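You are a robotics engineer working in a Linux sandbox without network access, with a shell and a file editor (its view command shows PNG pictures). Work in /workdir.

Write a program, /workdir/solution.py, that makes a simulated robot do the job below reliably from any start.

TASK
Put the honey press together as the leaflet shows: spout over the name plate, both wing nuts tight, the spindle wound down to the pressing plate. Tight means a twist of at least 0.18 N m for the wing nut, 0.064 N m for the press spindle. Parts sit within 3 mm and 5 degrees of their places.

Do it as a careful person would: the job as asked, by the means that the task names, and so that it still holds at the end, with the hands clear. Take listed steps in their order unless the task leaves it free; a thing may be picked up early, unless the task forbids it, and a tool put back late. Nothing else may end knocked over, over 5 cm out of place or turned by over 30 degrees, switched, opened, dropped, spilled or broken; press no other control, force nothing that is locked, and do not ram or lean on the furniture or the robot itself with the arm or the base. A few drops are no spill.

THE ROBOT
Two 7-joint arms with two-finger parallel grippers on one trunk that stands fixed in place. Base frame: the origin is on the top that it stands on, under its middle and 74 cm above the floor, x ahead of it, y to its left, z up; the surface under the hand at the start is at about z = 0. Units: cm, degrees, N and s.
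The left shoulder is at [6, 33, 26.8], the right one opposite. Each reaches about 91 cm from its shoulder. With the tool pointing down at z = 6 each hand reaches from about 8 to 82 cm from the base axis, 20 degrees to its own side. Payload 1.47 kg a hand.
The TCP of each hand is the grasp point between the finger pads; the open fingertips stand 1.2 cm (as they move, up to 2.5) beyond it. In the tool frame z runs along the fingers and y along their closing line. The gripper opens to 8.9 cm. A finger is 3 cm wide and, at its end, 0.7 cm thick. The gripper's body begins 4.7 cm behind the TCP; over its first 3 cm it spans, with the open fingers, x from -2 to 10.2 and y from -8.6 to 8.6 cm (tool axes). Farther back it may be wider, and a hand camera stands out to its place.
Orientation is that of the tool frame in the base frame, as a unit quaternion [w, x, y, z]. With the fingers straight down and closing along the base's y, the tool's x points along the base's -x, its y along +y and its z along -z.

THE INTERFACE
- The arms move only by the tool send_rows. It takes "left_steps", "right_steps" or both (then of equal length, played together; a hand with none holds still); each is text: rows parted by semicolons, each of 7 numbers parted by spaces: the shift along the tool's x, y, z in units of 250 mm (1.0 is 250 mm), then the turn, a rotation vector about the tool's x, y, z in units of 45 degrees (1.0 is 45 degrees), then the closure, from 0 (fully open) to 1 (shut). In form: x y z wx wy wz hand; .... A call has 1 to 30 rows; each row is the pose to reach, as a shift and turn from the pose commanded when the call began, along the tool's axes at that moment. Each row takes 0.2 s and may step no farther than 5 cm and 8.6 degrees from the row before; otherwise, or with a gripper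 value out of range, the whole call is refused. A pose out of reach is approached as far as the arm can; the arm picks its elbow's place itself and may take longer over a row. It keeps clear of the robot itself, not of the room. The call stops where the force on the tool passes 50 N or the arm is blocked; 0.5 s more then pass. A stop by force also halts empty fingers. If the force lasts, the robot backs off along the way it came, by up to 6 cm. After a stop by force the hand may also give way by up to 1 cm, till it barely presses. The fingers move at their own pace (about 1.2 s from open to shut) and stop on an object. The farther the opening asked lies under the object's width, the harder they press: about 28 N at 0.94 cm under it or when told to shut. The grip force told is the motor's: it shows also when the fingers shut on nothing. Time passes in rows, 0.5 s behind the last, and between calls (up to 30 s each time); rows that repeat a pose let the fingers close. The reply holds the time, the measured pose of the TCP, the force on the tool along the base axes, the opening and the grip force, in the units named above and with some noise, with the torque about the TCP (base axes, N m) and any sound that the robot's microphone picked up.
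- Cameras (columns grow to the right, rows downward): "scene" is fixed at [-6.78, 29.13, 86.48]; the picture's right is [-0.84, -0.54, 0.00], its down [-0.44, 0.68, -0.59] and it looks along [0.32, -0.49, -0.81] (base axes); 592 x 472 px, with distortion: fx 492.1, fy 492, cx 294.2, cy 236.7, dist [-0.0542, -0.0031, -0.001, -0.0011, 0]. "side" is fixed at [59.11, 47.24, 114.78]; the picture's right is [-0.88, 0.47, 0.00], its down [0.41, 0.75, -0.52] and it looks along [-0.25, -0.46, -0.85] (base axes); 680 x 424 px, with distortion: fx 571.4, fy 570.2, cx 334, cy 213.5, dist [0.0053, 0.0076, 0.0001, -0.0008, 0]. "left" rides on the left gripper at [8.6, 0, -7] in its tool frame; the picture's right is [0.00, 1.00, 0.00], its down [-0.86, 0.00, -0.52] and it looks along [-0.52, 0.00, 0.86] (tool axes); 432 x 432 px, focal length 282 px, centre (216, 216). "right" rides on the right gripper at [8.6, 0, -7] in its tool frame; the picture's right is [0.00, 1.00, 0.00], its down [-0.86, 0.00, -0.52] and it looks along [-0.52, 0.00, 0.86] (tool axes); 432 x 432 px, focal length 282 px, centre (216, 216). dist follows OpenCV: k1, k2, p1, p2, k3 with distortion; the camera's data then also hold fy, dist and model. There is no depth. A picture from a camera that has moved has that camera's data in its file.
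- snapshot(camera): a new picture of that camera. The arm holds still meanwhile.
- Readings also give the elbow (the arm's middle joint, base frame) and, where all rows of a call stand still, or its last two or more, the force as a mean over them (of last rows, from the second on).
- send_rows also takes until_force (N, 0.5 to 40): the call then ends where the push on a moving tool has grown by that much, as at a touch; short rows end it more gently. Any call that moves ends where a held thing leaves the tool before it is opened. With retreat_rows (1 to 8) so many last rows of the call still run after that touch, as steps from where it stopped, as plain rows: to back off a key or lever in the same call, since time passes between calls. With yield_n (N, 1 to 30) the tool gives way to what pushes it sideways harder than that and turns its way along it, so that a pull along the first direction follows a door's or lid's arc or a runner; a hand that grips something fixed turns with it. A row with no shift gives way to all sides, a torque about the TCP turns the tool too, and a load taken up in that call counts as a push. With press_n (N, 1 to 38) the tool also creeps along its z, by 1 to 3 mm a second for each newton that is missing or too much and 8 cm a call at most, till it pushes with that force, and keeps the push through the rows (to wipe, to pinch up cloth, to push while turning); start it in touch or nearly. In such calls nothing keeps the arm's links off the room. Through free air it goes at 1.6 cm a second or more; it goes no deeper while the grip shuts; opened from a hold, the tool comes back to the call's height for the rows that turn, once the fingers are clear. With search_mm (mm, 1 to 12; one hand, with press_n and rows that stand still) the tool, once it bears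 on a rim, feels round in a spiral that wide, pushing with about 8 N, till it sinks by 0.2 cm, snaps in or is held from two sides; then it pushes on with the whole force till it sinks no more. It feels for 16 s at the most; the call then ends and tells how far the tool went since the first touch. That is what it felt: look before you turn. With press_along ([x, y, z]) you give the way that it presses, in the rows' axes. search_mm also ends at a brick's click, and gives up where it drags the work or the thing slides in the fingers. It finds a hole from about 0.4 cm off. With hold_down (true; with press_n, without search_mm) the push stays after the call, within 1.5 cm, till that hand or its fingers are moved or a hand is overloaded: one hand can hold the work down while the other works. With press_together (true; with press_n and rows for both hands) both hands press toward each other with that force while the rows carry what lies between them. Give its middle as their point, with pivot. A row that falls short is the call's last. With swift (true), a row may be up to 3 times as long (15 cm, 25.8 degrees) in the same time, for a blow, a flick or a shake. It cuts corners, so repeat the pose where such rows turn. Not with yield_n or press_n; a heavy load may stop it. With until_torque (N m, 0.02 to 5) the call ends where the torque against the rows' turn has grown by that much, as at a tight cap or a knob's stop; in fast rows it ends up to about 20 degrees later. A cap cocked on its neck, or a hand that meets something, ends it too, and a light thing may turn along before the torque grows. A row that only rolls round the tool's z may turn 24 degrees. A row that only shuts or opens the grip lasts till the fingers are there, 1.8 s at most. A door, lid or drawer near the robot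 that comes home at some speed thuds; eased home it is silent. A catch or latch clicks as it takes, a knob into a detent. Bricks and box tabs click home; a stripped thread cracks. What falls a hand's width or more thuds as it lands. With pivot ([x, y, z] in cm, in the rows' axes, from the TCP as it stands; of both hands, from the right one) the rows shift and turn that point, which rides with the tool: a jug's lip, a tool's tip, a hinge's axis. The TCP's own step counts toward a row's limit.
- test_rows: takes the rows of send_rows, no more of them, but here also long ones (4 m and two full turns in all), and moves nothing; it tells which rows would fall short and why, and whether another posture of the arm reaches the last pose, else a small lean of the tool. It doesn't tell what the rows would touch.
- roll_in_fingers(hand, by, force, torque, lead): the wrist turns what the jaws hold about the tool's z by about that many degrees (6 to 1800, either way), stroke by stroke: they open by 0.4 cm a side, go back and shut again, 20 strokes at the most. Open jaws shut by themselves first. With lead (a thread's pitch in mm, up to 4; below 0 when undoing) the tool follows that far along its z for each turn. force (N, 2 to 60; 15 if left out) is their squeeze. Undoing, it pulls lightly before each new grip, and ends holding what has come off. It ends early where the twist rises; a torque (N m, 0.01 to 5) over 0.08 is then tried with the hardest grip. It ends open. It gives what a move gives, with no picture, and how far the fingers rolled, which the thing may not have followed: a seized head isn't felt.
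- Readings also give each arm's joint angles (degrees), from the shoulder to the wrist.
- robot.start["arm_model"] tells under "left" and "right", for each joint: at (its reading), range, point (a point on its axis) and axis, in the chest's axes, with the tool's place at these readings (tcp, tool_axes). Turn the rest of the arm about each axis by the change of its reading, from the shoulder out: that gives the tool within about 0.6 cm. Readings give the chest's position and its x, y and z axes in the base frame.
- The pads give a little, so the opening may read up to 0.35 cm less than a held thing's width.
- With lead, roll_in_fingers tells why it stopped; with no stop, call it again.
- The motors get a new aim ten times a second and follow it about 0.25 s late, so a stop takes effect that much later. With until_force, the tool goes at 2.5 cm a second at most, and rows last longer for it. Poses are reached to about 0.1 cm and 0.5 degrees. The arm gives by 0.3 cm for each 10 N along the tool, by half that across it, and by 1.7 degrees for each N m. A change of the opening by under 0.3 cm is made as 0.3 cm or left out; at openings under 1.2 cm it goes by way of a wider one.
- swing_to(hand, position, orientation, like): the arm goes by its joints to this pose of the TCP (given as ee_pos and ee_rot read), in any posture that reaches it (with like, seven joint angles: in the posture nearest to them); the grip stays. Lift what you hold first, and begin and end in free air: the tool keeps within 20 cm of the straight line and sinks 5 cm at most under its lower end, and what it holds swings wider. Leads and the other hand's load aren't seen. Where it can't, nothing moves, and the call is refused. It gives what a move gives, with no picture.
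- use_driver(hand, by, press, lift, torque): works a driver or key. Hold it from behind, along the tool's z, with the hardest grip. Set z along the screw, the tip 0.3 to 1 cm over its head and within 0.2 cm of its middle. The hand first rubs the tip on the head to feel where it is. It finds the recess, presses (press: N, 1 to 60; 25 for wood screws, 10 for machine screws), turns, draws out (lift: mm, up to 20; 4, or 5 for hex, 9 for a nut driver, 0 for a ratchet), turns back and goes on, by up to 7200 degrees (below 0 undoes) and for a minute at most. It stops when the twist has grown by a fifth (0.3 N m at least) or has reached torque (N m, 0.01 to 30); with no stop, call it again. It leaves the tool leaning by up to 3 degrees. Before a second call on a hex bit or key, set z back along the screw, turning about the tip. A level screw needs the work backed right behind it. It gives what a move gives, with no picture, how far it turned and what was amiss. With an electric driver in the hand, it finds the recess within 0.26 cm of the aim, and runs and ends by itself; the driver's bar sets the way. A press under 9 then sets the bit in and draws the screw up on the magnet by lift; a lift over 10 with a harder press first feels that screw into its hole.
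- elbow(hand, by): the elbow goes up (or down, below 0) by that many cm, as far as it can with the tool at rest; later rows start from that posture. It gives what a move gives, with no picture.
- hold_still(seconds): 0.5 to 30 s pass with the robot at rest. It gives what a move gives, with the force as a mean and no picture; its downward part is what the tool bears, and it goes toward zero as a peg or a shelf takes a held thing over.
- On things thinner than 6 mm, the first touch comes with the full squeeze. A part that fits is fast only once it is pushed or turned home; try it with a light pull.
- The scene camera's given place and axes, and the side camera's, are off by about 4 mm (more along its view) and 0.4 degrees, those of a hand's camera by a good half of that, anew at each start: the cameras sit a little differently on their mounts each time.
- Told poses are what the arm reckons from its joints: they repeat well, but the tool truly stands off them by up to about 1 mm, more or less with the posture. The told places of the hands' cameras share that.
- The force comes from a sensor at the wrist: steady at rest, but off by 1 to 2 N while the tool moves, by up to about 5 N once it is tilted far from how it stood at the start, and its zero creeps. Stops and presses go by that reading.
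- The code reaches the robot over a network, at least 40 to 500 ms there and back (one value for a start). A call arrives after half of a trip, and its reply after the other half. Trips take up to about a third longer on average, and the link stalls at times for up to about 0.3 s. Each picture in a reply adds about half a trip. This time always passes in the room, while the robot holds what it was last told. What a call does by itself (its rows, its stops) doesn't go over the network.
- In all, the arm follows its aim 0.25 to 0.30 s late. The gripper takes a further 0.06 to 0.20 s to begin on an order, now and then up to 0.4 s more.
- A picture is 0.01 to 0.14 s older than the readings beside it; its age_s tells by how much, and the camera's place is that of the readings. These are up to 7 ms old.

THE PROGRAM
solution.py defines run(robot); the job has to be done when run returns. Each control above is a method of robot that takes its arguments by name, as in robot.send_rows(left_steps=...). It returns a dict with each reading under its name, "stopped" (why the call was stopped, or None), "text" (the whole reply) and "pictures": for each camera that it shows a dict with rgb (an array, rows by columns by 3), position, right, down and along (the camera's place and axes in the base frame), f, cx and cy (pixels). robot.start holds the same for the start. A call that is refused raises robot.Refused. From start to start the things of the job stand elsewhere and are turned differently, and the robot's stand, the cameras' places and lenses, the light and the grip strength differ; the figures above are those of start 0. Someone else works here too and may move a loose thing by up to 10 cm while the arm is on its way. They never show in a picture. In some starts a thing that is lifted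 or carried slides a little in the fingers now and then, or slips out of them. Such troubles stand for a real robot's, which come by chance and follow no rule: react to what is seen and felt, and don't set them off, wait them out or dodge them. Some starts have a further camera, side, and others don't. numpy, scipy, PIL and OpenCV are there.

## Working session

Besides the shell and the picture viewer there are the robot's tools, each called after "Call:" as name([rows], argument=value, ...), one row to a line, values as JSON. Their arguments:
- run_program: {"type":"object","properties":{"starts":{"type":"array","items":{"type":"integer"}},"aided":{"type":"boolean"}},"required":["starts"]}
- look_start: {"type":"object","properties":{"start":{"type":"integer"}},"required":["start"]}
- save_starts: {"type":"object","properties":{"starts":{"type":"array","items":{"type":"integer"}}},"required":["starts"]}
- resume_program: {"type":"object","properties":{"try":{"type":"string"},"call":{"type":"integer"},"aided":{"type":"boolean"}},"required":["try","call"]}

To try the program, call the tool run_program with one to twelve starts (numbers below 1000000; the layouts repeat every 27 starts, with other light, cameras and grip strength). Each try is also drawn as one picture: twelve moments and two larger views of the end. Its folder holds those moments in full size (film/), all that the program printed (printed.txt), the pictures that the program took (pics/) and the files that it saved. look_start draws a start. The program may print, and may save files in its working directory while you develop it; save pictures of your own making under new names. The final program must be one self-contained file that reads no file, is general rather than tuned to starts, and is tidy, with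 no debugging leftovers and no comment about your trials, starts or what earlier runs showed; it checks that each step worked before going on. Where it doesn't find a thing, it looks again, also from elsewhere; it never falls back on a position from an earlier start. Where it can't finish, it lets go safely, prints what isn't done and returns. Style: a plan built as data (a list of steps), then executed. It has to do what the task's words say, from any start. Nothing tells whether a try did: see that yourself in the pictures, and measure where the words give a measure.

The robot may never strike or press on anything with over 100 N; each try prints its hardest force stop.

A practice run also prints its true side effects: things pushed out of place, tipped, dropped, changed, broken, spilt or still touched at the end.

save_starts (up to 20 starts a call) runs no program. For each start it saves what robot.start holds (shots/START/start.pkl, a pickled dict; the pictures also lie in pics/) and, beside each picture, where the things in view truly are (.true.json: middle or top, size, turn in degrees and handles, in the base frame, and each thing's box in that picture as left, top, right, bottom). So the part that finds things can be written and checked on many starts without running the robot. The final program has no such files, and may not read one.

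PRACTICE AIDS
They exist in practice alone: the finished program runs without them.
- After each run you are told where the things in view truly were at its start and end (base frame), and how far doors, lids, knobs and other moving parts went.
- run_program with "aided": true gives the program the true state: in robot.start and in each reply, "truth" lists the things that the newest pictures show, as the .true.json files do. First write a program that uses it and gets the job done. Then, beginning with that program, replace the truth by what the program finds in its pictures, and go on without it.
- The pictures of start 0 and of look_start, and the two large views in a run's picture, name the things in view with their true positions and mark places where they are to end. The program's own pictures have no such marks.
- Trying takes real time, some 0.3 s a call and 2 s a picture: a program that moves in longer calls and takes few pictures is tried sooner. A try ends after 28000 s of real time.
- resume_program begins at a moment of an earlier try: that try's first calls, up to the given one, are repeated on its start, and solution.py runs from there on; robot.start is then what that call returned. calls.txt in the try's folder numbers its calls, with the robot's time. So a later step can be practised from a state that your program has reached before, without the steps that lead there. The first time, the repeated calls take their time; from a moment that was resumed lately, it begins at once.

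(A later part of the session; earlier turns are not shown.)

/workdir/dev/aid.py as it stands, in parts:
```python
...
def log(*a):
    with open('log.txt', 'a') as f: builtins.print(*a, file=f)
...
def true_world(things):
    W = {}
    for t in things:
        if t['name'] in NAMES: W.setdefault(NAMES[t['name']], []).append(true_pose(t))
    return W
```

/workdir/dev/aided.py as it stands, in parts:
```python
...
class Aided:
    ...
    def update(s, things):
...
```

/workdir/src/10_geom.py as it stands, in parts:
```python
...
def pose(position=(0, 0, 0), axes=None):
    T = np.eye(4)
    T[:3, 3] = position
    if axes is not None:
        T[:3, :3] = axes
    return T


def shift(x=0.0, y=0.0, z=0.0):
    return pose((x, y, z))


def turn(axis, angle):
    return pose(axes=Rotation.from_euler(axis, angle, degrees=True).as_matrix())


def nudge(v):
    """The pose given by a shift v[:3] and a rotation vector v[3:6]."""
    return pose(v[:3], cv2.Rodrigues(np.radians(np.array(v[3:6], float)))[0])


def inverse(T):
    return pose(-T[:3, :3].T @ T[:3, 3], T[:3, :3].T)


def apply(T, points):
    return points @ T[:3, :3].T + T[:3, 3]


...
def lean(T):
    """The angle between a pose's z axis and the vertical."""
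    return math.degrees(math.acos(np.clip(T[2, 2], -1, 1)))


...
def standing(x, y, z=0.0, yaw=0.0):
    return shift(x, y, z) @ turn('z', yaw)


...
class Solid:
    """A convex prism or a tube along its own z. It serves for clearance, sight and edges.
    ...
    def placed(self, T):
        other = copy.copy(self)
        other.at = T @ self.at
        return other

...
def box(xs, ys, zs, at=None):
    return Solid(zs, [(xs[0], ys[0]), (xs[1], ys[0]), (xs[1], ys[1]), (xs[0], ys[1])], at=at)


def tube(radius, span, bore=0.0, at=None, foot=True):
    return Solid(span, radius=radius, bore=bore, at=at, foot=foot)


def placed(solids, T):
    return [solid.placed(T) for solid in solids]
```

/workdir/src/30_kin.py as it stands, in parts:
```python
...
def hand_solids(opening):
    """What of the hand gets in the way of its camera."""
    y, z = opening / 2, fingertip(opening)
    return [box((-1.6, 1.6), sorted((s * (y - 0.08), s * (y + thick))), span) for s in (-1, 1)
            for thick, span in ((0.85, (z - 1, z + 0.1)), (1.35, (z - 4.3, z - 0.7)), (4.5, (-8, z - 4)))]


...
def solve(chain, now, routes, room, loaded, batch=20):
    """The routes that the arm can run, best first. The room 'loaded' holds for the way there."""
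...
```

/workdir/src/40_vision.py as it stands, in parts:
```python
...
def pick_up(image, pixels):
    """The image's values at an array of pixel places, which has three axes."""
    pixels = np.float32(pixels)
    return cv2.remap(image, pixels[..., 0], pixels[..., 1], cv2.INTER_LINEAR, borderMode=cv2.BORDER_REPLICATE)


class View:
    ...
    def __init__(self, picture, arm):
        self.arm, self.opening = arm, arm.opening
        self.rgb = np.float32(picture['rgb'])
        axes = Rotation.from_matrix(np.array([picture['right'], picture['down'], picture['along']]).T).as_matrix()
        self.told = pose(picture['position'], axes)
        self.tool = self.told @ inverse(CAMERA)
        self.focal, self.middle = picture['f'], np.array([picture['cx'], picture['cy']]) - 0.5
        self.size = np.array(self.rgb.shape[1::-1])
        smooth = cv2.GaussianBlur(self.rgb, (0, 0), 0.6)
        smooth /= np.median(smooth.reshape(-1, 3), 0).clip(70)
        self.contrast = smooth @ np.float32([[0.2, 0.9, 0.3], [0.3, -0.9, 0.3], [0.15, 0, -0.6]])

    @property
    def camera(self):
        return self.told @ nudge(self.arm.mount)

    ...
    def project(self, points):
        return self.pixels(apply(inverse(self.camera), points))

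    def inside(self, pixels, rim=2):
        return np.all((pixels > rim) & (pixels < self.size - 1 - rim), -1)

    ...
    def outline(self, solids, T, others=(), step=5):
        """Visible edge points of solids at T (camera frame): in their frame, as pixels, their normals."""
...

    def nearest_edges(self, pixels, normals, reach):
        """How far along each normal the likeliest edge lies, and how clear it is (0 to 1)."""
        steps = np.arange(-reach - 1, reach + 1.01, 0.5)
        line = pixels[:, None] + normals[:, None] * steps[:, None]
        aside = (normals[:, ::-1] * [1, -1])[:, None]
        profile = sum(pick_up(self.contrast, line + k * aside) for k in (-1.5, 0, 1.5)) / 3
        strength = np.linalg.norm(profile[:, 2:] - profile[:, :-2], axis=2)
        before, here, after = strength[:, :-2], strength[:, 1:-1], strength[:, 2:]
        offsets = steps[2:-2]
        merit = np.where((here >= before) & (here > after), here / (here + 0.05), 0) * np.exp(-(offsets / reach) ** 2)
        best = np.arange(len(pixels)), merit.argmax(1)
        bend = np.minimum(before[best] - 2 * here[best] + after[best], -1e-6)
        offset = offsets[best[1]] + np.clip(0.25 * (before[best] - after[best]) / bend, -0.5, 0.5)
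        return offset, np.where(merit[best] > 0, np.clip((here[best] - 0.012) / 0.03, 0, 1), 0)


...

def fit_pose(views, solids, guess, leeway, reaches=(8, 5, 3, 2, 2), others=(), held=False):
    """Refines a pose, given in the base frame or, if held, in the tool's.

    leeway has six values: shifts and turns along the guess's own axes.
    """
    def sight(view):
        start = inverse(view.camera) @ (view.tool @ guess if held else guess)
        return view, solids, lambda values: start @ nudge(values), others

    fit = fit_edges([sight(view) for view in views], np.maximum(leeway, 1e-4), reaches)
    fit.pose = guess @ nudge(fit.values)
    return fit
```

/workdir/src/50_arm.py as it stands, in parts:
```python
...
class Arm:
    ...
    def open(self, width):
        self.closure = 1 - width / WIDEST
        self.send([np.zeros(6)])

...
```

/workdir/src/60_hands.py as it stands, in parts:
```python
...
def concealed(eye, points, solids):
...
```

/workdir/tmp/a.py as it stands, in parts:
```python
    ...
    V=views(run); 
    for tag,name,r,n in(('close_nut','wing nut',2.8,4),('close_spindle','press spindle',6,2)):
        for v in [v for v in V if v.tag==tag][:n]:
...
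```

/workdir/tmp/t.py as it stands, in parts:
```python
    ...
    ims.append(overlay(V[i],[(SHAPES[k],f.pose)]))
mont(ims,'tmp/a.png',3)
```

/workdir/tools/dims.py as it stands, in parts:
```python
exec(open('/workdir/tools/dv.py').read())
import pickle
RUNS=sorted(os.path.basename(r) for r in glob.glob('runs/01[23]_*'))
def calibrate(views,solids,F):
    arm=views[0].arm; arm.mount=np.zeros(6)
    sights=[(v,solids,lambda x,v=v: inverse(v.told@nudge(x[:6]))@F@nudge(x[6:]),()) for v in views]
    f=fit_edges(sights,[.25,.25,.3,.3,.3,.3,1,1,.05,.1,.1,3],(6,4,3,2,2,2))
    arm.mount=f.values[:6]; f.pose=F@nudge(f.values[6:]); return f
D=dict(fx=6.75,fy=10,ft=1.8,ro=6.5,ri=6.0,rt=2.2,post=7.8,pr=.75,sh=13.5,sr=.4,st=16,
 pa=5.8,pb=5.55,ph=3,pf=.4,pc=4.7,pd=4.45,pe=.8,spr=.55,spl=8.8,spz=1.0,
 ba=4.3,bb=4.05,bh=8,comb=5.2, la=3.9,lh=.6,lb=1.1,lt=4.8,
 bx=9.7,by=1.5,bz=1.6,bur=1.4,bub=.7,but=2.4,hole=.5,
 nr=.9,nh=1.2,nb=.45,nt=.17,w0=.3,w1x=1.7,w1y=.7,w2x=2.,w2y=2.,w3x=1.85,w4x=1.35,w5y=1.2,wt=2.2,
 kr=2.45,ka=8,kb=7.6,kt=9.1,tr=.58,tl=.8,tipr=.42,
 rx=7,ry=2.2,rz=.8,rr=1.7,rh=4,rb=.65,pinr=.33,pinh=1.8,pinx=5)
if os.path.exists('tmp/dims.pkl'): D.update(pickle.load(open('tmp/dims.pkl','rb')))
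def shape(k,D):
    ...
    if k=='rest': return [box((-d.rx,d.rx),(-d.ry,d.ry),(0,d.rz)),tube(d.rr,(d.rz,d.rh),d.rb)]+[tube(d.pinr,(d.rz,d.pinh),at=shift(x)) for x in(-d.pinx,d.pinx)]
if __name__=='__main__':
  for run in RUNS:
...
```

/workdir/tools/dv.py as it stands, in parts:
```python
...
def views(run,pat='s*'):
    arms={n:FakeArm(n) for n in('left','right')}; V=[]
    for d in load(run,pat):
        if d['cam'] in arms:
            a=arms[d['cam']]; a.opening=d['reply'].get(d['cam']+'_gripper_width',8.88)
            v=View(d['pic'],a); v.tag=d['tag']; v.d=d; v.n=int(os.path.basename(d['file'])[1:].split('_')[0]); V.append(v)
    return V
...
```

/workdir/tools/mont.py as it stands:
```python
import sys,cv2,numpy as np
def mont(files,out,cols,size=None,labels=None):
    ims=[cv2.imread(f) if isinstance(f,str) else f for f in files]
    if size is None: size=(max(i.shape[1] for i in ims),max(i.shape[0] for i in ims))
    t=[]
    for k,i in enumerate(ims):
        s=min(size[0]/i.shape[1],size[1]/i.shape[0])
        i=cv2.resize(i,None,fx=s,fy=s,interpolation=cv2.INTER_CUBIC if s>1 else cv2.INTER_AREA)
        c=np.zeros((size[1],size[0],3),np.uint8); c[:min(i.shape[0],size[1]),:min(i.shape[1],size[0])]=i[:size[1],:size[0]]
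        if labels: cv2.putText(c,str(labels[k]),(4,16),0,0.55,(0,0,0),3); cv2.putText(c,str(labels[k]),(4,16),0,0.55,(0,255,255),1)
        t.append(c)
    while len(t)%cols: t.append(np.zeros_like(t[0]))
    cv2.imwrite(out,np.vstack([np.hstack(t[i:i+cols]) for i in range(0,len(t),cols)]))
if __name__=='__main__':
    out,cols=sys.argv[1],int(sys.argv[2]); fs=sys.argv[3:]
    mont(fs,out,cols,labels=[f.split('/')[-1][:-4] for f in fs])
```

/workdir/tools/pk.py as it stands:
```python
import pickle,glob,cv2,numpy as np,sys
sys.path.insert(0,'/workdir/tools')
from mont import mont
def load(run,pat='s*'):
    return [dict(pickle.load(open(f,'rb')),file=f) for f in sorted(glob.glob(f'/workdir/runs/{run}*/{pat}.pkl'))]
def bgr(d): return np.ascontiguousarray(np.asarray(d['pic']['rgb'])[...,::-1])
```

```bash
cd /workdir; python3 - <<'E'
s=open('src/40_vision.py').read()
old=s[s.index("    def nearest_edges"):s.index("def fit_pose")]
new='''    def crossings(self, pixels, normals, reach):
        """The four clearest edges on each normal: how far off they lie, and how clear they are (0 to 1)."""
        steps = np.arange(-reach - 2, reach + 2.01, 0.5)
        line = pixels[:, None] + normals[:, None] * steps[:, None]
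        aside = (normals[:, ::-1] * [1, -1])[:, None]
        profile = sum(pick_up(self.contrast, line + k * aside) for k in (-2, -1, 0, 1, 2)) / 5
        strength = np.linalg.norm(profile[:, 2:] - profile[:, :-2], axis=2)
        before, here, after = strength[:, :-2], strength[:, 1:-1], strength[:, 2:]
        offsets = steps[2:-2] + np.clip(0.25 * (before - after) / np.minimum(before - 2 * here + after, -1e-6), -0.5, 0.5)
        above = np.where((here >= before) & (here > after), np.maximum(here - self.grain, 0), 0)
        best = np.argsort(-above, 1)[:, :4]
        above = np.take_along_axis(above, best, 1)
        return np.take_along_axis(offsets, best, 1), above / (above + 0.015 + 0.25 * above[:, :1])


@dataclass
class Fit:
    values: np.ndarray
    support: float      # how well the model's visible edges lie on edges of the pictures, 0 to 0.8
    count: int
    spread: np.ndarray
    pose: np.ndarray = None


def fit_edges(sights, leeway, reaches):
    """Finds the values that lay models on the edges of pictures.

    A sight is (view, solids, place, others): place(values) is the solids' pose in the camera's
    frame, and others may hide them. leeway tells how far from zero each value is likely to be.
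    """
    leeway = np.array(leeway, float)
    values = np.zeros(len(leeway))
    for reach in reaches:
        found = []
        for view, solids, place, others in sights:
            points, pixels, normals = view.outline(solids, place(values), others)
            if len(points) > 3:
                moved = [view.pixels(apply(place(values + step), points)) - pixels for step in np.diag(leeway) * 1e-3]
                found.append((np.sum(np.array(moved) * normals, 2).T * 1e3, *view.crossings(pixels, normals, reach)))
        if not found:
            return Fit(values, 0.0, 0, leeway)
        slope, offsets, clearness = map(np.concatenate, zip(*found))
        step = np.zeros(len(leeway))
        for scale in np.geomspace(reach * 0.6, max(0.6, reach * 0.2), 12):
            misses = offsets - (slope @ step)[:, None]
            belief = clearness * np.exp(-0.5 * (misses / scale) ** 2)
            weight = belief / (belief.sum(1, keepdims=True) + 0.25) / (2 * scale) ** 2
            matrix = slope.T @ (slope * weight.sum(1)[:, None]) + np.eye(len(leeway))
            step += 1.6 ** (scale > 1) * np.linalg.solve(matrix, slope.T @ np.sum(weight * misses, 1) - values / leeway - step)
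        values = values + step * leeway
    support = np.mean(np.max(clearness * np.exp(-(misses / 1.2) ** 2), 1))
    return Fit(values, support, len(slope), np.sqrt(np.diag(np.linalg.inv(matrix))) * leeway)


'''
s=s.replace(old,new)
s=s.replace("""[0.15, 0, -0.6]])
""","""[0.15, 0, -0.6]])
        self.grain = 1.2 * np.median(np.linalg.norm(np.diff(self.contrast, axis=0), axis=2))
""")
s=s.replace("reaches=(8, 5, 3, 2, 2)","reaches=(8, 4, 2)")
open('src/40_vision.py','w').write(s)
E
sed -i 's/(6,4,3,2,2,2)/(8,4,2,2)/' tools/dims.py; time python3 tools/dims.py
```

```text
012_start27 4 mount [ 0.1   0.16 -0.39 -0.   -0.05 -0.06] err [-0.02 -0.18 -0.01 -0.14  0.1   0.09] sup 0.48
012_start29 4 mount [-0.07  0.3   0.11  0.06  0.07  0.05] err [-0.05 -0.05 -0.   -0.01  0.08  0.06] sup 0.44
012_start32 4 mount [ 0.09  0.29 -0.14  0.44 -0.05 -0.07] err [-0.01  0.01 -0.01  0.02  0.05 -0.  ] sup 0.49
013_start30 4 mount [-0.07  0.02 -0.39  0.35 -0.03 -0.01] err [ 0.02  0.02 -0.01  0.02  0.01  0.22] sup 0.49
013_start31 4 mount [-0.18 -0.09 -0.06  0.24 -0.06  0.02] err [-0.1   0.04  0.    0.05  0.15  0.04] sup 0.48
013_start34 4 mount [ 0.11  0.24 -0.15 -0.05 -0.15 -0.13] err [ 0.02  0.05 -0.01  0.09  0.05  0.25] sup 0.43
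013_start35 4 mount [ 0.08  0.16  0.08  0.15 -0.04 -0.05] err [-0.06  0.03 -0.    0.03  0.13  0.12] sup 0.46
013_start36 4 mount [ 0.23  0.45 -0.16  0.1  -0.01 -0.14] err [-0.07 -0.04 -0.01  0.03  0.09 -0.22] sup 0.47
013_start37 4 mount [ 0.1   0.28 -0.03  0.17 -0.09 -0.09] err [-0.01  0.04 -0.01 -0.02  0.09  0.13] sup 0.48
013_start39 4 mount [-0.06 -0.01 -0.16  0.26 -0.2  -0.12] err [ 0.03 -0.01 -0.   -0.    0.03  0.  ] sup 0.46
013_start41 4 mount [-0.01  0.23 -0.05  0.25  0.02  0.02] err [ 0.02 -0.05 -0.01 -0.07 -0.01 -0.  ] sup 0.48
013_start44 4 mount [ 0.05  0.17  0.2   0.28 -0.15 -0.11] err [-0.09  0.15  0.    0.13  0.04  0.39] sup 0.43
013_start47 4 mount [-0.04  0.15 -0.35  0.3   0.01  0.  ] err [-0.03  0.04 -0.01  0.07  0.15  0.16] sup 0.47
013_start51 4 mount [-0.05 -0.06 -0.47  0.23  0.03  0.01] err [ 0.04  0.02 -0.01  0.02  0.07  0.09] sup 0.49
013_start52 4 mount [ 0.06  0.17 -0.05  0.14  0.07  0.01] err [ 0.12 -0.09 -0.   -0.06 -0.09 -0.01] sup 0.50
[0.06 0.03 0.04 0.05 0.14 0.24 0.01 0.01 0.04 0.05 0.04 0.27]
real	0m6.207s
user	0m6.143s
sys	0m0.235s
```

```bash
cd /workdir; cat > tools/dims2.py <<'E'
exec(open('/workdir/tools/dims.py').read().replace("__name__=='__main__'","False"))
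PAR={'frame':'ft ro ri rt post pr sh sr st fx fy','pan':'pa pb ph pc pd pe spr spl spz','basket':'ba bb bh comb','plate':'la lh lb lt','bar':'bx by bz bur bub but hole',
'nut':'nr nh nb nt w0 w1x w1y w2x w2y w3x w4x w5y wt','spindle':'kr ka kb kt tr tl tipr','rest':'rx ry rz rr rh rb pinr pinh pinx'}
data={k:[] for k in PAR}
def near(v,T,d): 
    c=T[:3,3]; return np.linalg.norm(v.camera[:3,3]-c)<d and v.inside(v.project(c[None]),40)[0]
for run in RUNS:
    if run.endswith('35'): continue
    V=views(run); C=[v for v in V if v.tag.startswith('calib')]; W=true_world(sum([v.d['reply']['truth'] for v in C],[]))
    f=calibrate(C,shape('frame',D),W['frame'][0]); data['frame'].append((C,f.pose))
    for k in PAR:
        if k=='frame': continue
        vs=[v for v in V if v.tag=='close_'+k] if k!='rest' else [v for v in V if v.tag=='close_spindle']+C
        for grp in ([vs[:2],vs[2:4]] if k=='nut' else [vs]):
            if len(grp)<2: continue
            L=true_world(grp[0].d['reply']['truth']).get(k)
            if not L: continue
            T=min(L,key=lambda T:np.linalg.norm(grp[0].project(T[None,:3,3])[0]-[216,180]))
            if k=='spindle' and lean(T)>10:
                c=(T@shift(z=4.6))[:3,3]; G=[standing(*c,a)@turn('x',lean(T))@turn('z',r)@shift(z=-4.6) for a in range(0,360,12) for r in(0,30)]
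                f=max((fit_pose(grp,shape(k,D),g,(.3,.3,.3,4,4,15),(10,)) for g in G),key=lambda f:f.support); T=f.pose
            elif k=='spindle':
                f=max((fit_pose(grp,shape(k,D),T@turn('z',r),(.3,.3,.3,1,1,15),(8,4)) for r in(0,30)),key=lambda f:f.support); T=f.pose
            f=fit_pose(grp,shape(k,D),T,(.3,.3,.3,4,4,6) if k in('nut','spindle') else (.3,.3,.05,.2,.2,3))
            data[k].append((grp,f.pose)); data.setdefault('e'+k,[]).append(np.r_[f.pose[:3,3]-T[:3,3],f.support])
def score(k,D):
    tot=n=0
    for grp,T in data[k]:
        for v in grp:
            _,p,nn=v.outline(shape(k,D),inverse(v.camera)@T,step=3)
            if len(p)>3: o,c=v.crossings(p,nn,2); tot+=np.sum(np.max(c*np.exp(-(o/1.0)**2),1)); n+=len(p)
    return tot/n
N={}
for k in sys.argv[1:]:
    if k!='frame': E=np.array(data['e'+k]); print(k,len(E),'mean',E.mean(0),'sd',E.std(0))
    for p in PAR[k].split():
        ds=np.arange(-3,4)*(0.05 if p!='ka' else 1.5); s=np.array([score(k,{**D,p:D[p]+d}) for d in ds]); i=s.argmax()
        d=ds[i]+((ds[1]-ds[0])*0.5*(s[i-1]-s[i+1])/(s[i-1]-2*s[i]+s[i+1]) if 0<i<6 else 0)
        print('  %s %.2f -> %.2f (gain %.3f, range %.3f)'%(p,D[p],D[p]+d,s[i]-s[3],s.max()-s.min()),end='\n'); N[p]=D[p]+d
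E
(python3 tools/dims2.py frame pan basket plate rest > tmp/d1.txt &  python3 tools/dims2.py bar nut spindle > tmp/d2.txt; wait); paste tmp/d1.txt tmp/d2.txt
```

```text
  ft 1.80 -> 1.65 (gain 0.038, range 0.074)	bar 13 mean [-0.01 -0.01  0.04  0.61] sd [0.07 0.08 0.06 0.03]
  ro 6.50 -> 6.51 (gain 0.000, range 0.056)	  bx 9.70 -> 9.72 (gain 0.000, range 0.052)
  ri 6.00 -> 6.10 (gain 0.045, range 0.050)	  by 1.50 -> 1.50 (gain 0.000, range 0.360)
  rt 2.20 -> 2.35 (gain 0.027, range 0.052)	  bz 1.60 -> 1.60 (gain 0.000, range 0.079)
  post 7.80 -> 7.83 (gain 0.003, range 0.058)	  bur 1.40 -> 1.36 (gain 0.012, range 0.078)
  pr 0.75 -> 0.72 (gain 0.002, range 0.095)	  bub 0.70 -> 0.77 (gain 0.009, range 0.021)
  sh 13.50 -> 13.65 (gain 0.008, range 0.015)	  but 2.40 -> 2.41 (gain 0.000, range 0.013)
  sr 0.40 -> 0.38 (gain 0.000, range 0.033)	  hole 0.50 -> 0.44 (gain 0.014, range 0.052)
  st 16.00 -> 15.98 (gain 0.000, range 0.006)	nut 27 mean [ 0.01 -0.    0.16  0.52] sd [0.07 0.07 0.12 0.05]
  fx 6.75 -> 6.67 (gain 0.020, range 0.080)	  nr 0.90 -> 0.89 (gain 0.000, range 0.110)
  fy 10.00 -> 9.94 (gain 0.008, range 0.049)	  nh 1.20 -> 1.21 (gain 0.000, range 0.067)
pan 13 mean [ 0.   -0.01  0.1   0.5 ] sd [0.07 0.06 0.05 0.03]	  nb 0.45 -> 0.42 (gain 0.000, range 0.017)
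  pa 5.80 -> 5.83 (gain 0.011, range 0.145)	  nt 0.17 -> 0.17 (gain 0.000, range 0.054)
  pb 5.55 -> 5.55 (gain 0.000, range 0.124)	  w0 0.30 -> 0.20 (gain 0.010, range 0.034)
  ph 3.00 -> 3.03 (gain 0.001, range 0.085)	  w1x 1.70 -> 1.73 (gain 0.001, range 0.064)
  pc 4.70 -> 4.69 (gain 0.000, range 0.038)	  w1y 0.70 -> 0.63 (gain 0.007, range 0.048)
  pd 4.45 -> 4.60 (gain 0.028, range 0.036)	  w2x 2.00 -> 2.00 (gain 0.000, range 0.047)
  pe 0.80 -> 0.73 (gain 0.002, range 0.022)	  w2y 2.00 -> 1.85 (gain 0.006, range 0.021)
  spr 0.55 -> 0.54 (gain 0.000, range 0.011)	  w3x 1.85 -> 1.70 (gain 0.005, range 0.018)
  spl 8.80 -> 8.86 (gain 0.001, range 0.003)	  w4x 1.35 -> 1.23 (gain 0.017, range 0.045)
  spz 1.00 -> 1.04 (gain 0.000, range 0.003)	  w5y 1.20 -> 1.35 (gain 0.013, range 0.027)
basket 14 mean [0.01 0.02 0.12 0.62] sd [0.05 0.06 0.04 0.05]	  wt 2.20 -> 2.19 (gain 0.000, range 0.041)
  ba 4.30 -> 4.31 (gain 0.000, range 0.223)	spindle 14 mean [-0.03 -0.    0.07  0.42] sd [0.11 0.08 0.05 0.05]
  bb 4.05 -> 4.05 (gain 0.000, range 0.297)	  kr 2.45 -> 2.46 (gain 0.000, range 0.096)
  bh 8.00 -> 8.02 (gain 0.000, range 0.132)	  ka 8.00 -> 6.72 (gain 0.003, range 0.039)
  comb 5.20 -> 5.23 (gain 0.001, range 0.034)	  kb 7.60 -> 7.59 (gain 0.000, range 0.041)
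plate 13 mean [-0.   -0.    0.14  0.53] sd [0.05 0.06 0.03 0.04]	  kt 9.10 -> 9.10 (gain 0.000, range 0.062)
  la 3.90 -> 3.95 (gain 0.101, range 0.392)	  tr 0.58 -> 0.57 (gain 0.000, range 0.092)
  lh 0.60 -> 0.75 (gain 0.049, range 0.141)	  tl 0.80 -> 0.86 (gain 0.001, range 0.002)
  lb 1.10 -> 1.10 (gain 0.000, range 0.159)	  tipr 0.42 -> 0.40 (gain 0.000, range 0.017)
  lt 4.80 -> 4.78 (gain 0.000, range 0.016)	
rest 14 mean [ 0.04 -0.    0.04  0.48] sd [0.07 0.09 0.07 0.07]	
  rx 7.00 -> 7.02 (gain 0.000, range 0.040)	
  ry 2.20 -> 2.19 (gain 0.000, range 0.121)	
  rz 0.80 -> 0.77 (gain 0.000, range 0.041)	
  rr 1.70 -> 1.71 (gain 0.000, range 0.076)	
  rh 4.00 -> 4.03 (gain 0.001, range 0.022)	
  rb 0.65 -> 0.63 (gain 0.000, range 0.022)	
  pinr 0.33 -> 0.25 (gain 0.006, range 0.033)	
  pinh 1.80 -> 1.65 (gain 0.001, range 0.002)	
  pinx 5.00 -> 5.01 (gain 0.000, range 0.011)	
```

```bash
cd /workdir; cat > tools/dims3.py <<'E'
exec(open('/workdir/tools/dims.py').read().replace("__name__=='__main__'","False"))
D.update(ri=6.1,rt=2.3,pd=4.55,la=3.92,lh=.7,bur=1.38,bub=.75,hole=.45,nb=.42,w0=.2,w1y=.65,w2y=1.85,w3x=1.72,w4x=1.25,w5y=1.3,ka=7,pinr=.27,pinh=1.7)
if os.path.exists('tmp/dims.pkl'): D.update(pickle.load(open('tmp/dims.pkl','rb')))
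PAR={'frame':'ft ro ri rt pr sh sr st fx fy','pan':'pa pb ph pc pd pe','basket':'ba bb bh comb','plate':'la lh lb lt','bar':'bx by bz bur bub but hole',
'nut':'nr nh nb nt w0 w1x w1y w2x w2y w3x w4x w5y wt','rest':'rz rh pinr pinh'}
data={k:[] for k in PAR}; M=[]; mounts={}
for run in RUNS:
    V=views(run); C=[v for v in V if v.tag.startswith('calib')]; W=true_world(sum([v.d['reply']['truth'] for v in C],[]))
    items=[('frame',C,W['frame'][0])]
    for k in PAR:
        if k=='frame': continue
        vs=[v for v in V if v.tag=='close_'+k] if k!='rest' else C
        for grp in ([vs[:2],vs[2:4]] if k=='nut' else [vs]):
            if len(grp)<2: continue
            L=true_world(grp[0].d['reply']['truth']).get(k)
            if L: items.append((k,grp,min(L,key=lambda T:np.linalg.norm(grp[0].project(T[None,:3,3])[0]-[216,180]))))
    use=[it for it in items if it[0] in('basket','bar','nut','pan','plate')]
    lee=[.25,.25,.3,.3,.3,.3]+[.05,.05,.02,1]*len(use)
    def pl(x,i): a=x[6+4*i:10+4*i]; return shift(*a[:3])@use[i][2]@nudge([0,0,0,0,0,a[3]])
    sights=[(v,shape(k,D),lambda x,v=v,i=i: inverse(v.told@nudge(x[:6]))@pl(x,i),()) for i,(k,g,T) in enumerate(use) for v in g]
    f=fit_edges(sights,lee,(8,4,2)); V[0].arm.mount=f.values[:6]; M.append(f.values[:6]); mounts[run]=f.values[:6]
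    for k,g,T in items:
        data[k].append((g,fit_pose(g,shape(k,D),T,(.1,.1,.1,2,2,3) if k=='nut' and 0 else np.r_[np.abs(T[:3,:3].T@[0,0,1])*-.095+.1,.01,.01,1],(4,2)).pose))
print(np.array(M).mean(0),np.array(M).std(0)); pickle.dump(mounts,open('tmp/mounts.pkl','wb'))
def score(k,D):
    tot=n=0
    for grp,T in data[k]:
        for v in grp:
            _,p,nn=v.outline(shape(k,D),inverse(v.camera)@T,step=4)
            if len(p)>3: o,c=v.crossings(p,nn,2); tot+=np.sum(np.max(c*np.exp(-(o/1.0)**2),1)); n+=len(p)
    return tot/n
for k in sys.argv[1:]:
    for p in PAR[k].split():
        ds=np.arange(-3,4)*0.05; s=np.array([score(k,{**D,p:D[p]+d}) for d in ds]); i=s.argmax()
        d=ds[i]+((ds[1]-ds[0])*0.5*(s[i-1]-s[i+1])/(s[i-1]-2*s[i]+s[i+1]) if 0<i<6 else 0)
        print('%s %.2f>%.2f(%.3f)'%(p,D[p],D[p]+d,s[i]-s[3]),end=' '); D[p]+=d
    print()
E
(python3 tools/dims3.py frame frame > tmp/d1.txt &  python3 tools/dims3.py pan basket plate bar nut rest > tmp/d2.txt; wait); cat tmp/d1.txt tmp/d2.txt
```

```text
[ 0.04  0.03  0.02  0.02 -0.08  0.01] [0.12 0.14 0.19 0.16 0.12 0.06]
ft 1.80>1.65(0.039) ro 6.50>6.46(0.005) ri 6.10>6.06(0.008) rt 2.30>2.28(0.000) pr 0.75>0.72(0.000) sh 13.50>13.51(0.000) sr 0.40>0.36(0.004) st 16.00>15.92(0.002) fx 6.75>6.68(0.014) fy 10.00>9.93(0.009) 
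ft 1.65>1.61(0.001) ro 6.46>6.47(0.000) ri 6.06>6.06(0.000) rt 2.28>2.28(0.000) pr 0.72>0.72(0.000) sh 13.51>13.49(0.000) sr 0.36>0.37(0.000) st 15.92>15.91(0.000) fx 6.68>6.69(0.000) fy 9.93>9.95(0.000) 
[ 0.04  0.03  0.02  0.02 -0.08  0.01] [0.12 0.14 0.19 0.16 0.12 0.06]
pa 5.80>5.82(0.000) pb 5.55>5.53(0.000) ph 3.00>3.00(0.000) pc 4.70>4.55(0.013) pd 4.55>4.56(0.000) pe 0.80>0.95(0.050) 
ba 4.30>4.31(0.000) bb 4.05>4.04(0.000) bh 8.00>8.00(0.000) comb 5.20>5.25(0.003) 
la 3.92>3.93(0.000) lh 0.70>0.71(0.000) lb 1.10>1.10(0.000) lt 4.80>4.78(0.000) 
bx 9.70>9.69(0.000) by 1.50>1.49(0.000) bz 1.60>1.56(0.006) bur 1.38>1.36(0.000) bub 0.75>0.77(0.000) but 2.40>2.39(0.000) hole 0.45>0.44(0.000) 
nr 0.90>0.88(0.000) nh 1.20>1.21(0.000) nb 0.42>0.42(0.000) nt 0.17>0.15(0.000) w0 0.20>0.18(0.000) w1x 1.70>1.70(0.000) w1y 0.65>0.65(0.000) w2x 2.00>2.01(0.000) w2y 1.85>1.92(0.002) w3x 1.72>1.73(0.000) w4x 1.25>1.25(0.000) w5y 1.30>1.31(0.000) wt 2.20>2.18(0.000) 
rz 0.80>0.74(0.007) rh 4.00>4.01(0.000) pinr 0.27>0.23(0.005) pinh 1.70>1.70(0.000) 
```

```bash
cd /workdir; cat > tmp/b.py <<'E'
import sys; sys.argv=sys.argv[:1]
exec(open('/workdir/tools/dims3.py').read())
for pe in (.8,1.0,1.2,1.4):
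    print(pe,['%.3f'%score('pan',{**D,'pc':r,'pd':r-.001,'pe':pe}) for r in np.arange(4.35,4.85,.05)])
E
python3 tmp/b.py
```

```text
[ 0.04  0.03  0.02  0.02 -0.08  0.01] [0.12 0.14 0.19 0.16 0.12 0.06]
0.8 ['0.474', '0.461', '0.420', '0.423', '0.464', '0.490', '0.517', '0.523', '0.499', '0.484']
1.0 ['0.433', '0.442', '0.436', '0.462', '0.526', '0.516', '0.469', '0.497', '0.544', '0.535']
1.2 ['0.426', '0.462', '0.495', '0.506', '0.502', '0.478', '0.485', '0.551', '0.561', '0.480']
1.4 ['0.458', '0.476', '0.486', '0.498', '0.514', '0.522', '0.503', '0.481', '0.464', '0.433']
```

```bash
cd /workdir; cat > src/20_parts.py <<'E'

# ---------------------------------------------------------------------------- the parts
# Each part has its origin in the middle of its underside, with z up as it ends up in the press.
# The frame's name plate faces its -x; the pan's spout lies along its x.

POST = 7.8            # from the middle of the frame to each post
BASE_TOP = 1.8
SHOULDER = 13.5       # where the cross bar rests on the posts
STUD_TOP = 16.0
PAN_FLOOR = 0.4
COMB_TOP = 5.2
BAR_TOP = 1.6
BUSH_TOP = 2.4
PLATE_TOP = 4.8
SPINDLE_TOP = 9.2
KNOB_BOTTOM = 7.6
WING = [(0.8, 0.18), (1.7, 0.65), (2.0, 1.9), (1.73, 2.18), (1.25, 2.18), (0.8, 1.3)]
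KNOB = [(2.46 * math.cos(a), 2.46 * math.sin(a)) for lobe in range(0, 360, 60) for a in np.radians([lobe - 7, lobe + 7])]

SHAPES = {
    'frame': [box((-6.69, 6.69), (-9.95, 9.95), (0, 1.63)), tube(6.47, (BASE_TOP, 2.28), 6.06, foot=False)]
    + [tube(radius, span, at=shift(y=y)) for y in (-POST, POST)
       for radius, span in ((0.72, (BASE_TOP, SHOULDER)), (0.37, (SHOULDER, 15.92)))],
    'pan': [tube(5.82, (0, 3), 5.53, foot=False), tube(4.73, (PAN_FLOOR, 1.08), 4.52, foot=False),
            tube(0.55, (5.8, 8.8), at=shift(z=1.0) @ turn('y', 90))],
    'basket': [tube(4.3, (0, 8), 4.04, foot=False), tube(4.04, (0, 5.25), foot=False)],
    'plate': [tube(3.93, (0, 0.7), foot=False), tube(1.1, (0.7, 4.78))],
    'bar': [box((-9.69, 9.69), (-1.49, 1.49), (0, 1.57)), tube(1.37, (BAR_TOP, BUSH_TOP), 0.76)]
    + [tube(0.44, (1.56, 1.58), at=shift(x), foot=False) for x in (-POST, POST)],
    'nut': [tube(0.89, (0, 1.2), 0.42)]
    + [Solid((-0.16, 0.16), WING, at=turn('z', a) @ turn('x', 90)) for a in (0, 180)],
    'spindle': [Solid((KNOB_BOTTOM, 9.1), KNOB), tube(0.57, (0.85, KNOB_BOTTOM)), tube(0.4, (0, 0.85))],
    'rest': [box((-7, 7), (-2.2, 2.2), (0, 0.77)), tube(1.7, (0.8, 4), 0.63)]
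    + [tube(0.25, (0.8, 1.7), at=shift(x)) for x in (-5, 5)],
    'leaflet': [box((0, 32), (-21, 21), (-1, 0), at=turn('y', -55))],
}

E
cat >> tools/dv.py <<'E'
RUNS=sorted(os.path.basename(r) for r in glob.glob('runs/01[23]_*'))
E
cat > tmp/a.py <<'E'
exec(open('/workdir/tools/dv.py').read())
mounts=pickle.load(open('tmp/mounts.pkl','rb'))
rng=np.random.default_rng(0)
PROBE={'frame':('red',lambda n:np.c_[rng.uniform(-6,6,n),rng.uniform(-6.5,6.5,n),np.full(n,1.6)]),
'bar':('red',lambda n:np.c_[rng.choice([-1,1],n)*rng.uniform(2.5,6.8,n),rng.uniform(-1.1,1.1,n),np.full(n,1.5)]),
'nut':('brass',lambda n:np.array([(0,0,.6),(1.35,0,1.3),(-1.35,0,1.3)])[rng.integers(0,3,n)]+rng.uniform(-.15,.15,(n,3))),
'rest':('wood',lambda n:np.c_[rng.uniform(-6.5,6.5,n),rng.uniform(-1.8,1.8,n),np.full(n,.7)]),
'pan':('pan',lambda n:np.c_[rng.uniform(-3.7,3.7,(n,2)),np.full(n,2.9)]),
'plate':('plate',lambda n:np.c_[rng.uniform(-2.5,2.5,(n,2)),np.full(n,.6)]),
'basket':('comb',lambda n:np.c_[rng.uniform(-2.6,2.6,(n,2)),np.full(n,7.9)]),
'spindle':('black',lambda n:np.c_[rng.uniform(-1.3,1.3,(n,2)),np.full(n,8.4)]),
'leaflet':('paper',lambda n:apply(turn('y',-55),np.c_[rng.uniform(2,30,n),rng.uniform(-19,19,n),np.zeros(n)]))}
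out={}; tabs=[]
for run in RUNS:
    V=views(run); V[0].arm.mount=mounts[run]
    W=true_world(sum([v.d['reply']['truth'] for v in V[:8]],[])); tb=[]
    for v in V:
        if not v.tag.startswith(('survey','calib')) and run.endswith('35'): continue
        W.update(true_world(v.d['reply']['truth']))
        lg=np.log(cv2.GaussianBlur(v.rgb,(0,0),.8)+8); g=2*lg[...,1]-lg[...,0]-lg[...,2]
        thr=np.percentile(g,90); ref=np.median(lg[g>0.6*thr],0); tb.append(np.r_[ref,thr])
        sol={k:[s for T in L for s in placed(SHAPES[k],T)] for k,L in W.items()}
        F=W['frame'][0][:3,3]
        items=[(k,PROBE[k][0],apply(T,PROBE[k][1](12))) for k,L in W.items() for T in L if not(k=='spindle' and lean(T)>5)]
        items.append(('t','table',np.c_[rng.uniform(12,50,40),F[1]+rng.uniform(-35,35,40),np.zeros(40)]))
        items.append(('t','wall',np.c_[rng.uniform(25,60,10),np.full(10,F[1]-38),rng.uniform(3,20,10)]))
        for k,c,P in items:
            hid=concealed(v.camera[:3,3],P,[s for kk,L in sol.items() if kk!=k for s in L]+placed(hand_solids(8.88),v.tool))
            p=v.project(P); ok=v.inside(p)&~hid&(apply(inverse(v.camera),P)[:,2]>5)
            if ok.any(): out.setdefault(c,[]).append(pick_up(np.float32(lg-ref),p[ok][None])[0])
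    tb=np.array(tb); print(run,'table rgb',np.exp(tb[:,:3]).mean(0).round(),'sd of chroma',np.c_[tb[:,0]-tb[:,1],tb[:,2]-tb[:,1]].std(0),'G range',np.exp(tb[:,1]).min().round(),np.exp(tb[:,1]).max().round(),'g90 %.2f %.2f'%(tb[:,3].min(),tb[:,3].max()))
out={k:np.concatenate(v) for k,v in out.items()}; pickle.dump(out,open('tmp/cols.pkl','wb'))
col={'table':(0,160,0),'wall':(200,200,0),'paper':(255,120,255),'red':(0,0,255),'wood':(40,80,130),'comb':(0,140,255),'pan':(255,0,0),'plate':(255,160,100),'black':(0,0,0),'brass':(0,220,220)}
im=np.full((800,1600,3),255,np.uint8)
for t in np.arange(-2,2,.25):
    cv2.line(im,(int(200+t*400),0),(int(200+t*400),800),(220,220,220)) if -.5<t<1.5 else 0; cv2.line(im,(0,int(200-t*400)),(1600,int(200-t*400)),(220,220,220)); cv2.putText(im,'%.2f'%t,(0,int(200-t*400)),0,.4,(0,0,0)); cv2.putText(im,'%.2f'%t,(int(200+t*400),795),0,.4,(0,0,0)) if -.5<t<1.5 else 0
    cv2.line(im,(int(1300+t*250),0),(int(1300+t*250),800),(220,220,220)); cv2.putText(im,'%.2f'%t,(int(1300+t*250),795),0,.4,(0,0,0))
for k,c in col.items():
    X=out[k][rng.permutation(len(out[k]))[:1800]]
    for r,g,b in X: cv2.circle(im,(int(200+(r-g)*400),int(200-(b-g)*400)),1,c,-1); cv2.circle(im,(int(1300+g*250),int(200-(b-r)*300)),1,c,-1)
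cv2.imwrite('tmp/a.png',im)
E
python3 tmp/a.py
```

```text
012_start27 table rgb [222. 215. 165.] sd of chroma [0.01 0.03] G range 166.0 249.0 g90 0.24 0.26
012_start29 table rgb [175. 176. 146.] sd of chroma [0.01 0.02] G range 132.0 212.0 g90 0.19 0.23
012_start32 table rgb [170. 171. 136.] sd of chroma [0.01 0.02] G range 140.0 199.0 g90 0.24 0.26
013_start30 table rgb [161. 165. 134.] sd of chroma [0.01 0.02] G range 133.0 203.0 g90 0.23 0.26
013_start31 table rgb [141. 147. 120.] sd of chroma [0.01 0.02] G range 109.0 169.0 g90 0.25 0.28
013_start34 table rgb [153. 153. 121.] sd of chroma [0.01 0.02] G range 132.0 179.0 g90 0.23 0.27
013_start35 table rgb [158. 164. 136.] sd of chroma [0.01 0.01] G range 151.0 181.0 g90 0.23 0.25
013_start36 table rgb [160. 159. 128.] sd of chroma [0.01 0.02] G range 117.0 198.0 g90 0.22 0.24
013_start37 table rgb [158. 162. 129.] sd of chroma [0.01 0.01] G range 133.0 187.0 g90 0.24 0.29
013_start39 table rgb [154. 157. 131.] sd of chroma [0.02 0.03] G range 103.0 208.0 g90 0.20 0.24
013_start41 table rgb [186. 193. 159.] sd of chroma [0.01 0.02] G range 156.0 236.0 g90 0.22 0.27
013_start44 table rgb [186. 186. 156.] sd of chroma [0.01 0.02] G range 150.0 234.0 g90 0.18 0.21
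013_start47 table rgb [174. 176. 137.] sd of chroma [0.01 0.02] G range 142.0 202.0 g90 0.26 0.30
013_start51 table rgb [169. 175. 142.] sd of chroma [0.01 0.02] G range 147.0 212.0 g90 0.24 0.27
013_start52 table rgb [166. 167. 131.] sd of chroma [0.02 0.02] G range 136.0 187.0 g90 0.25 0.28
```

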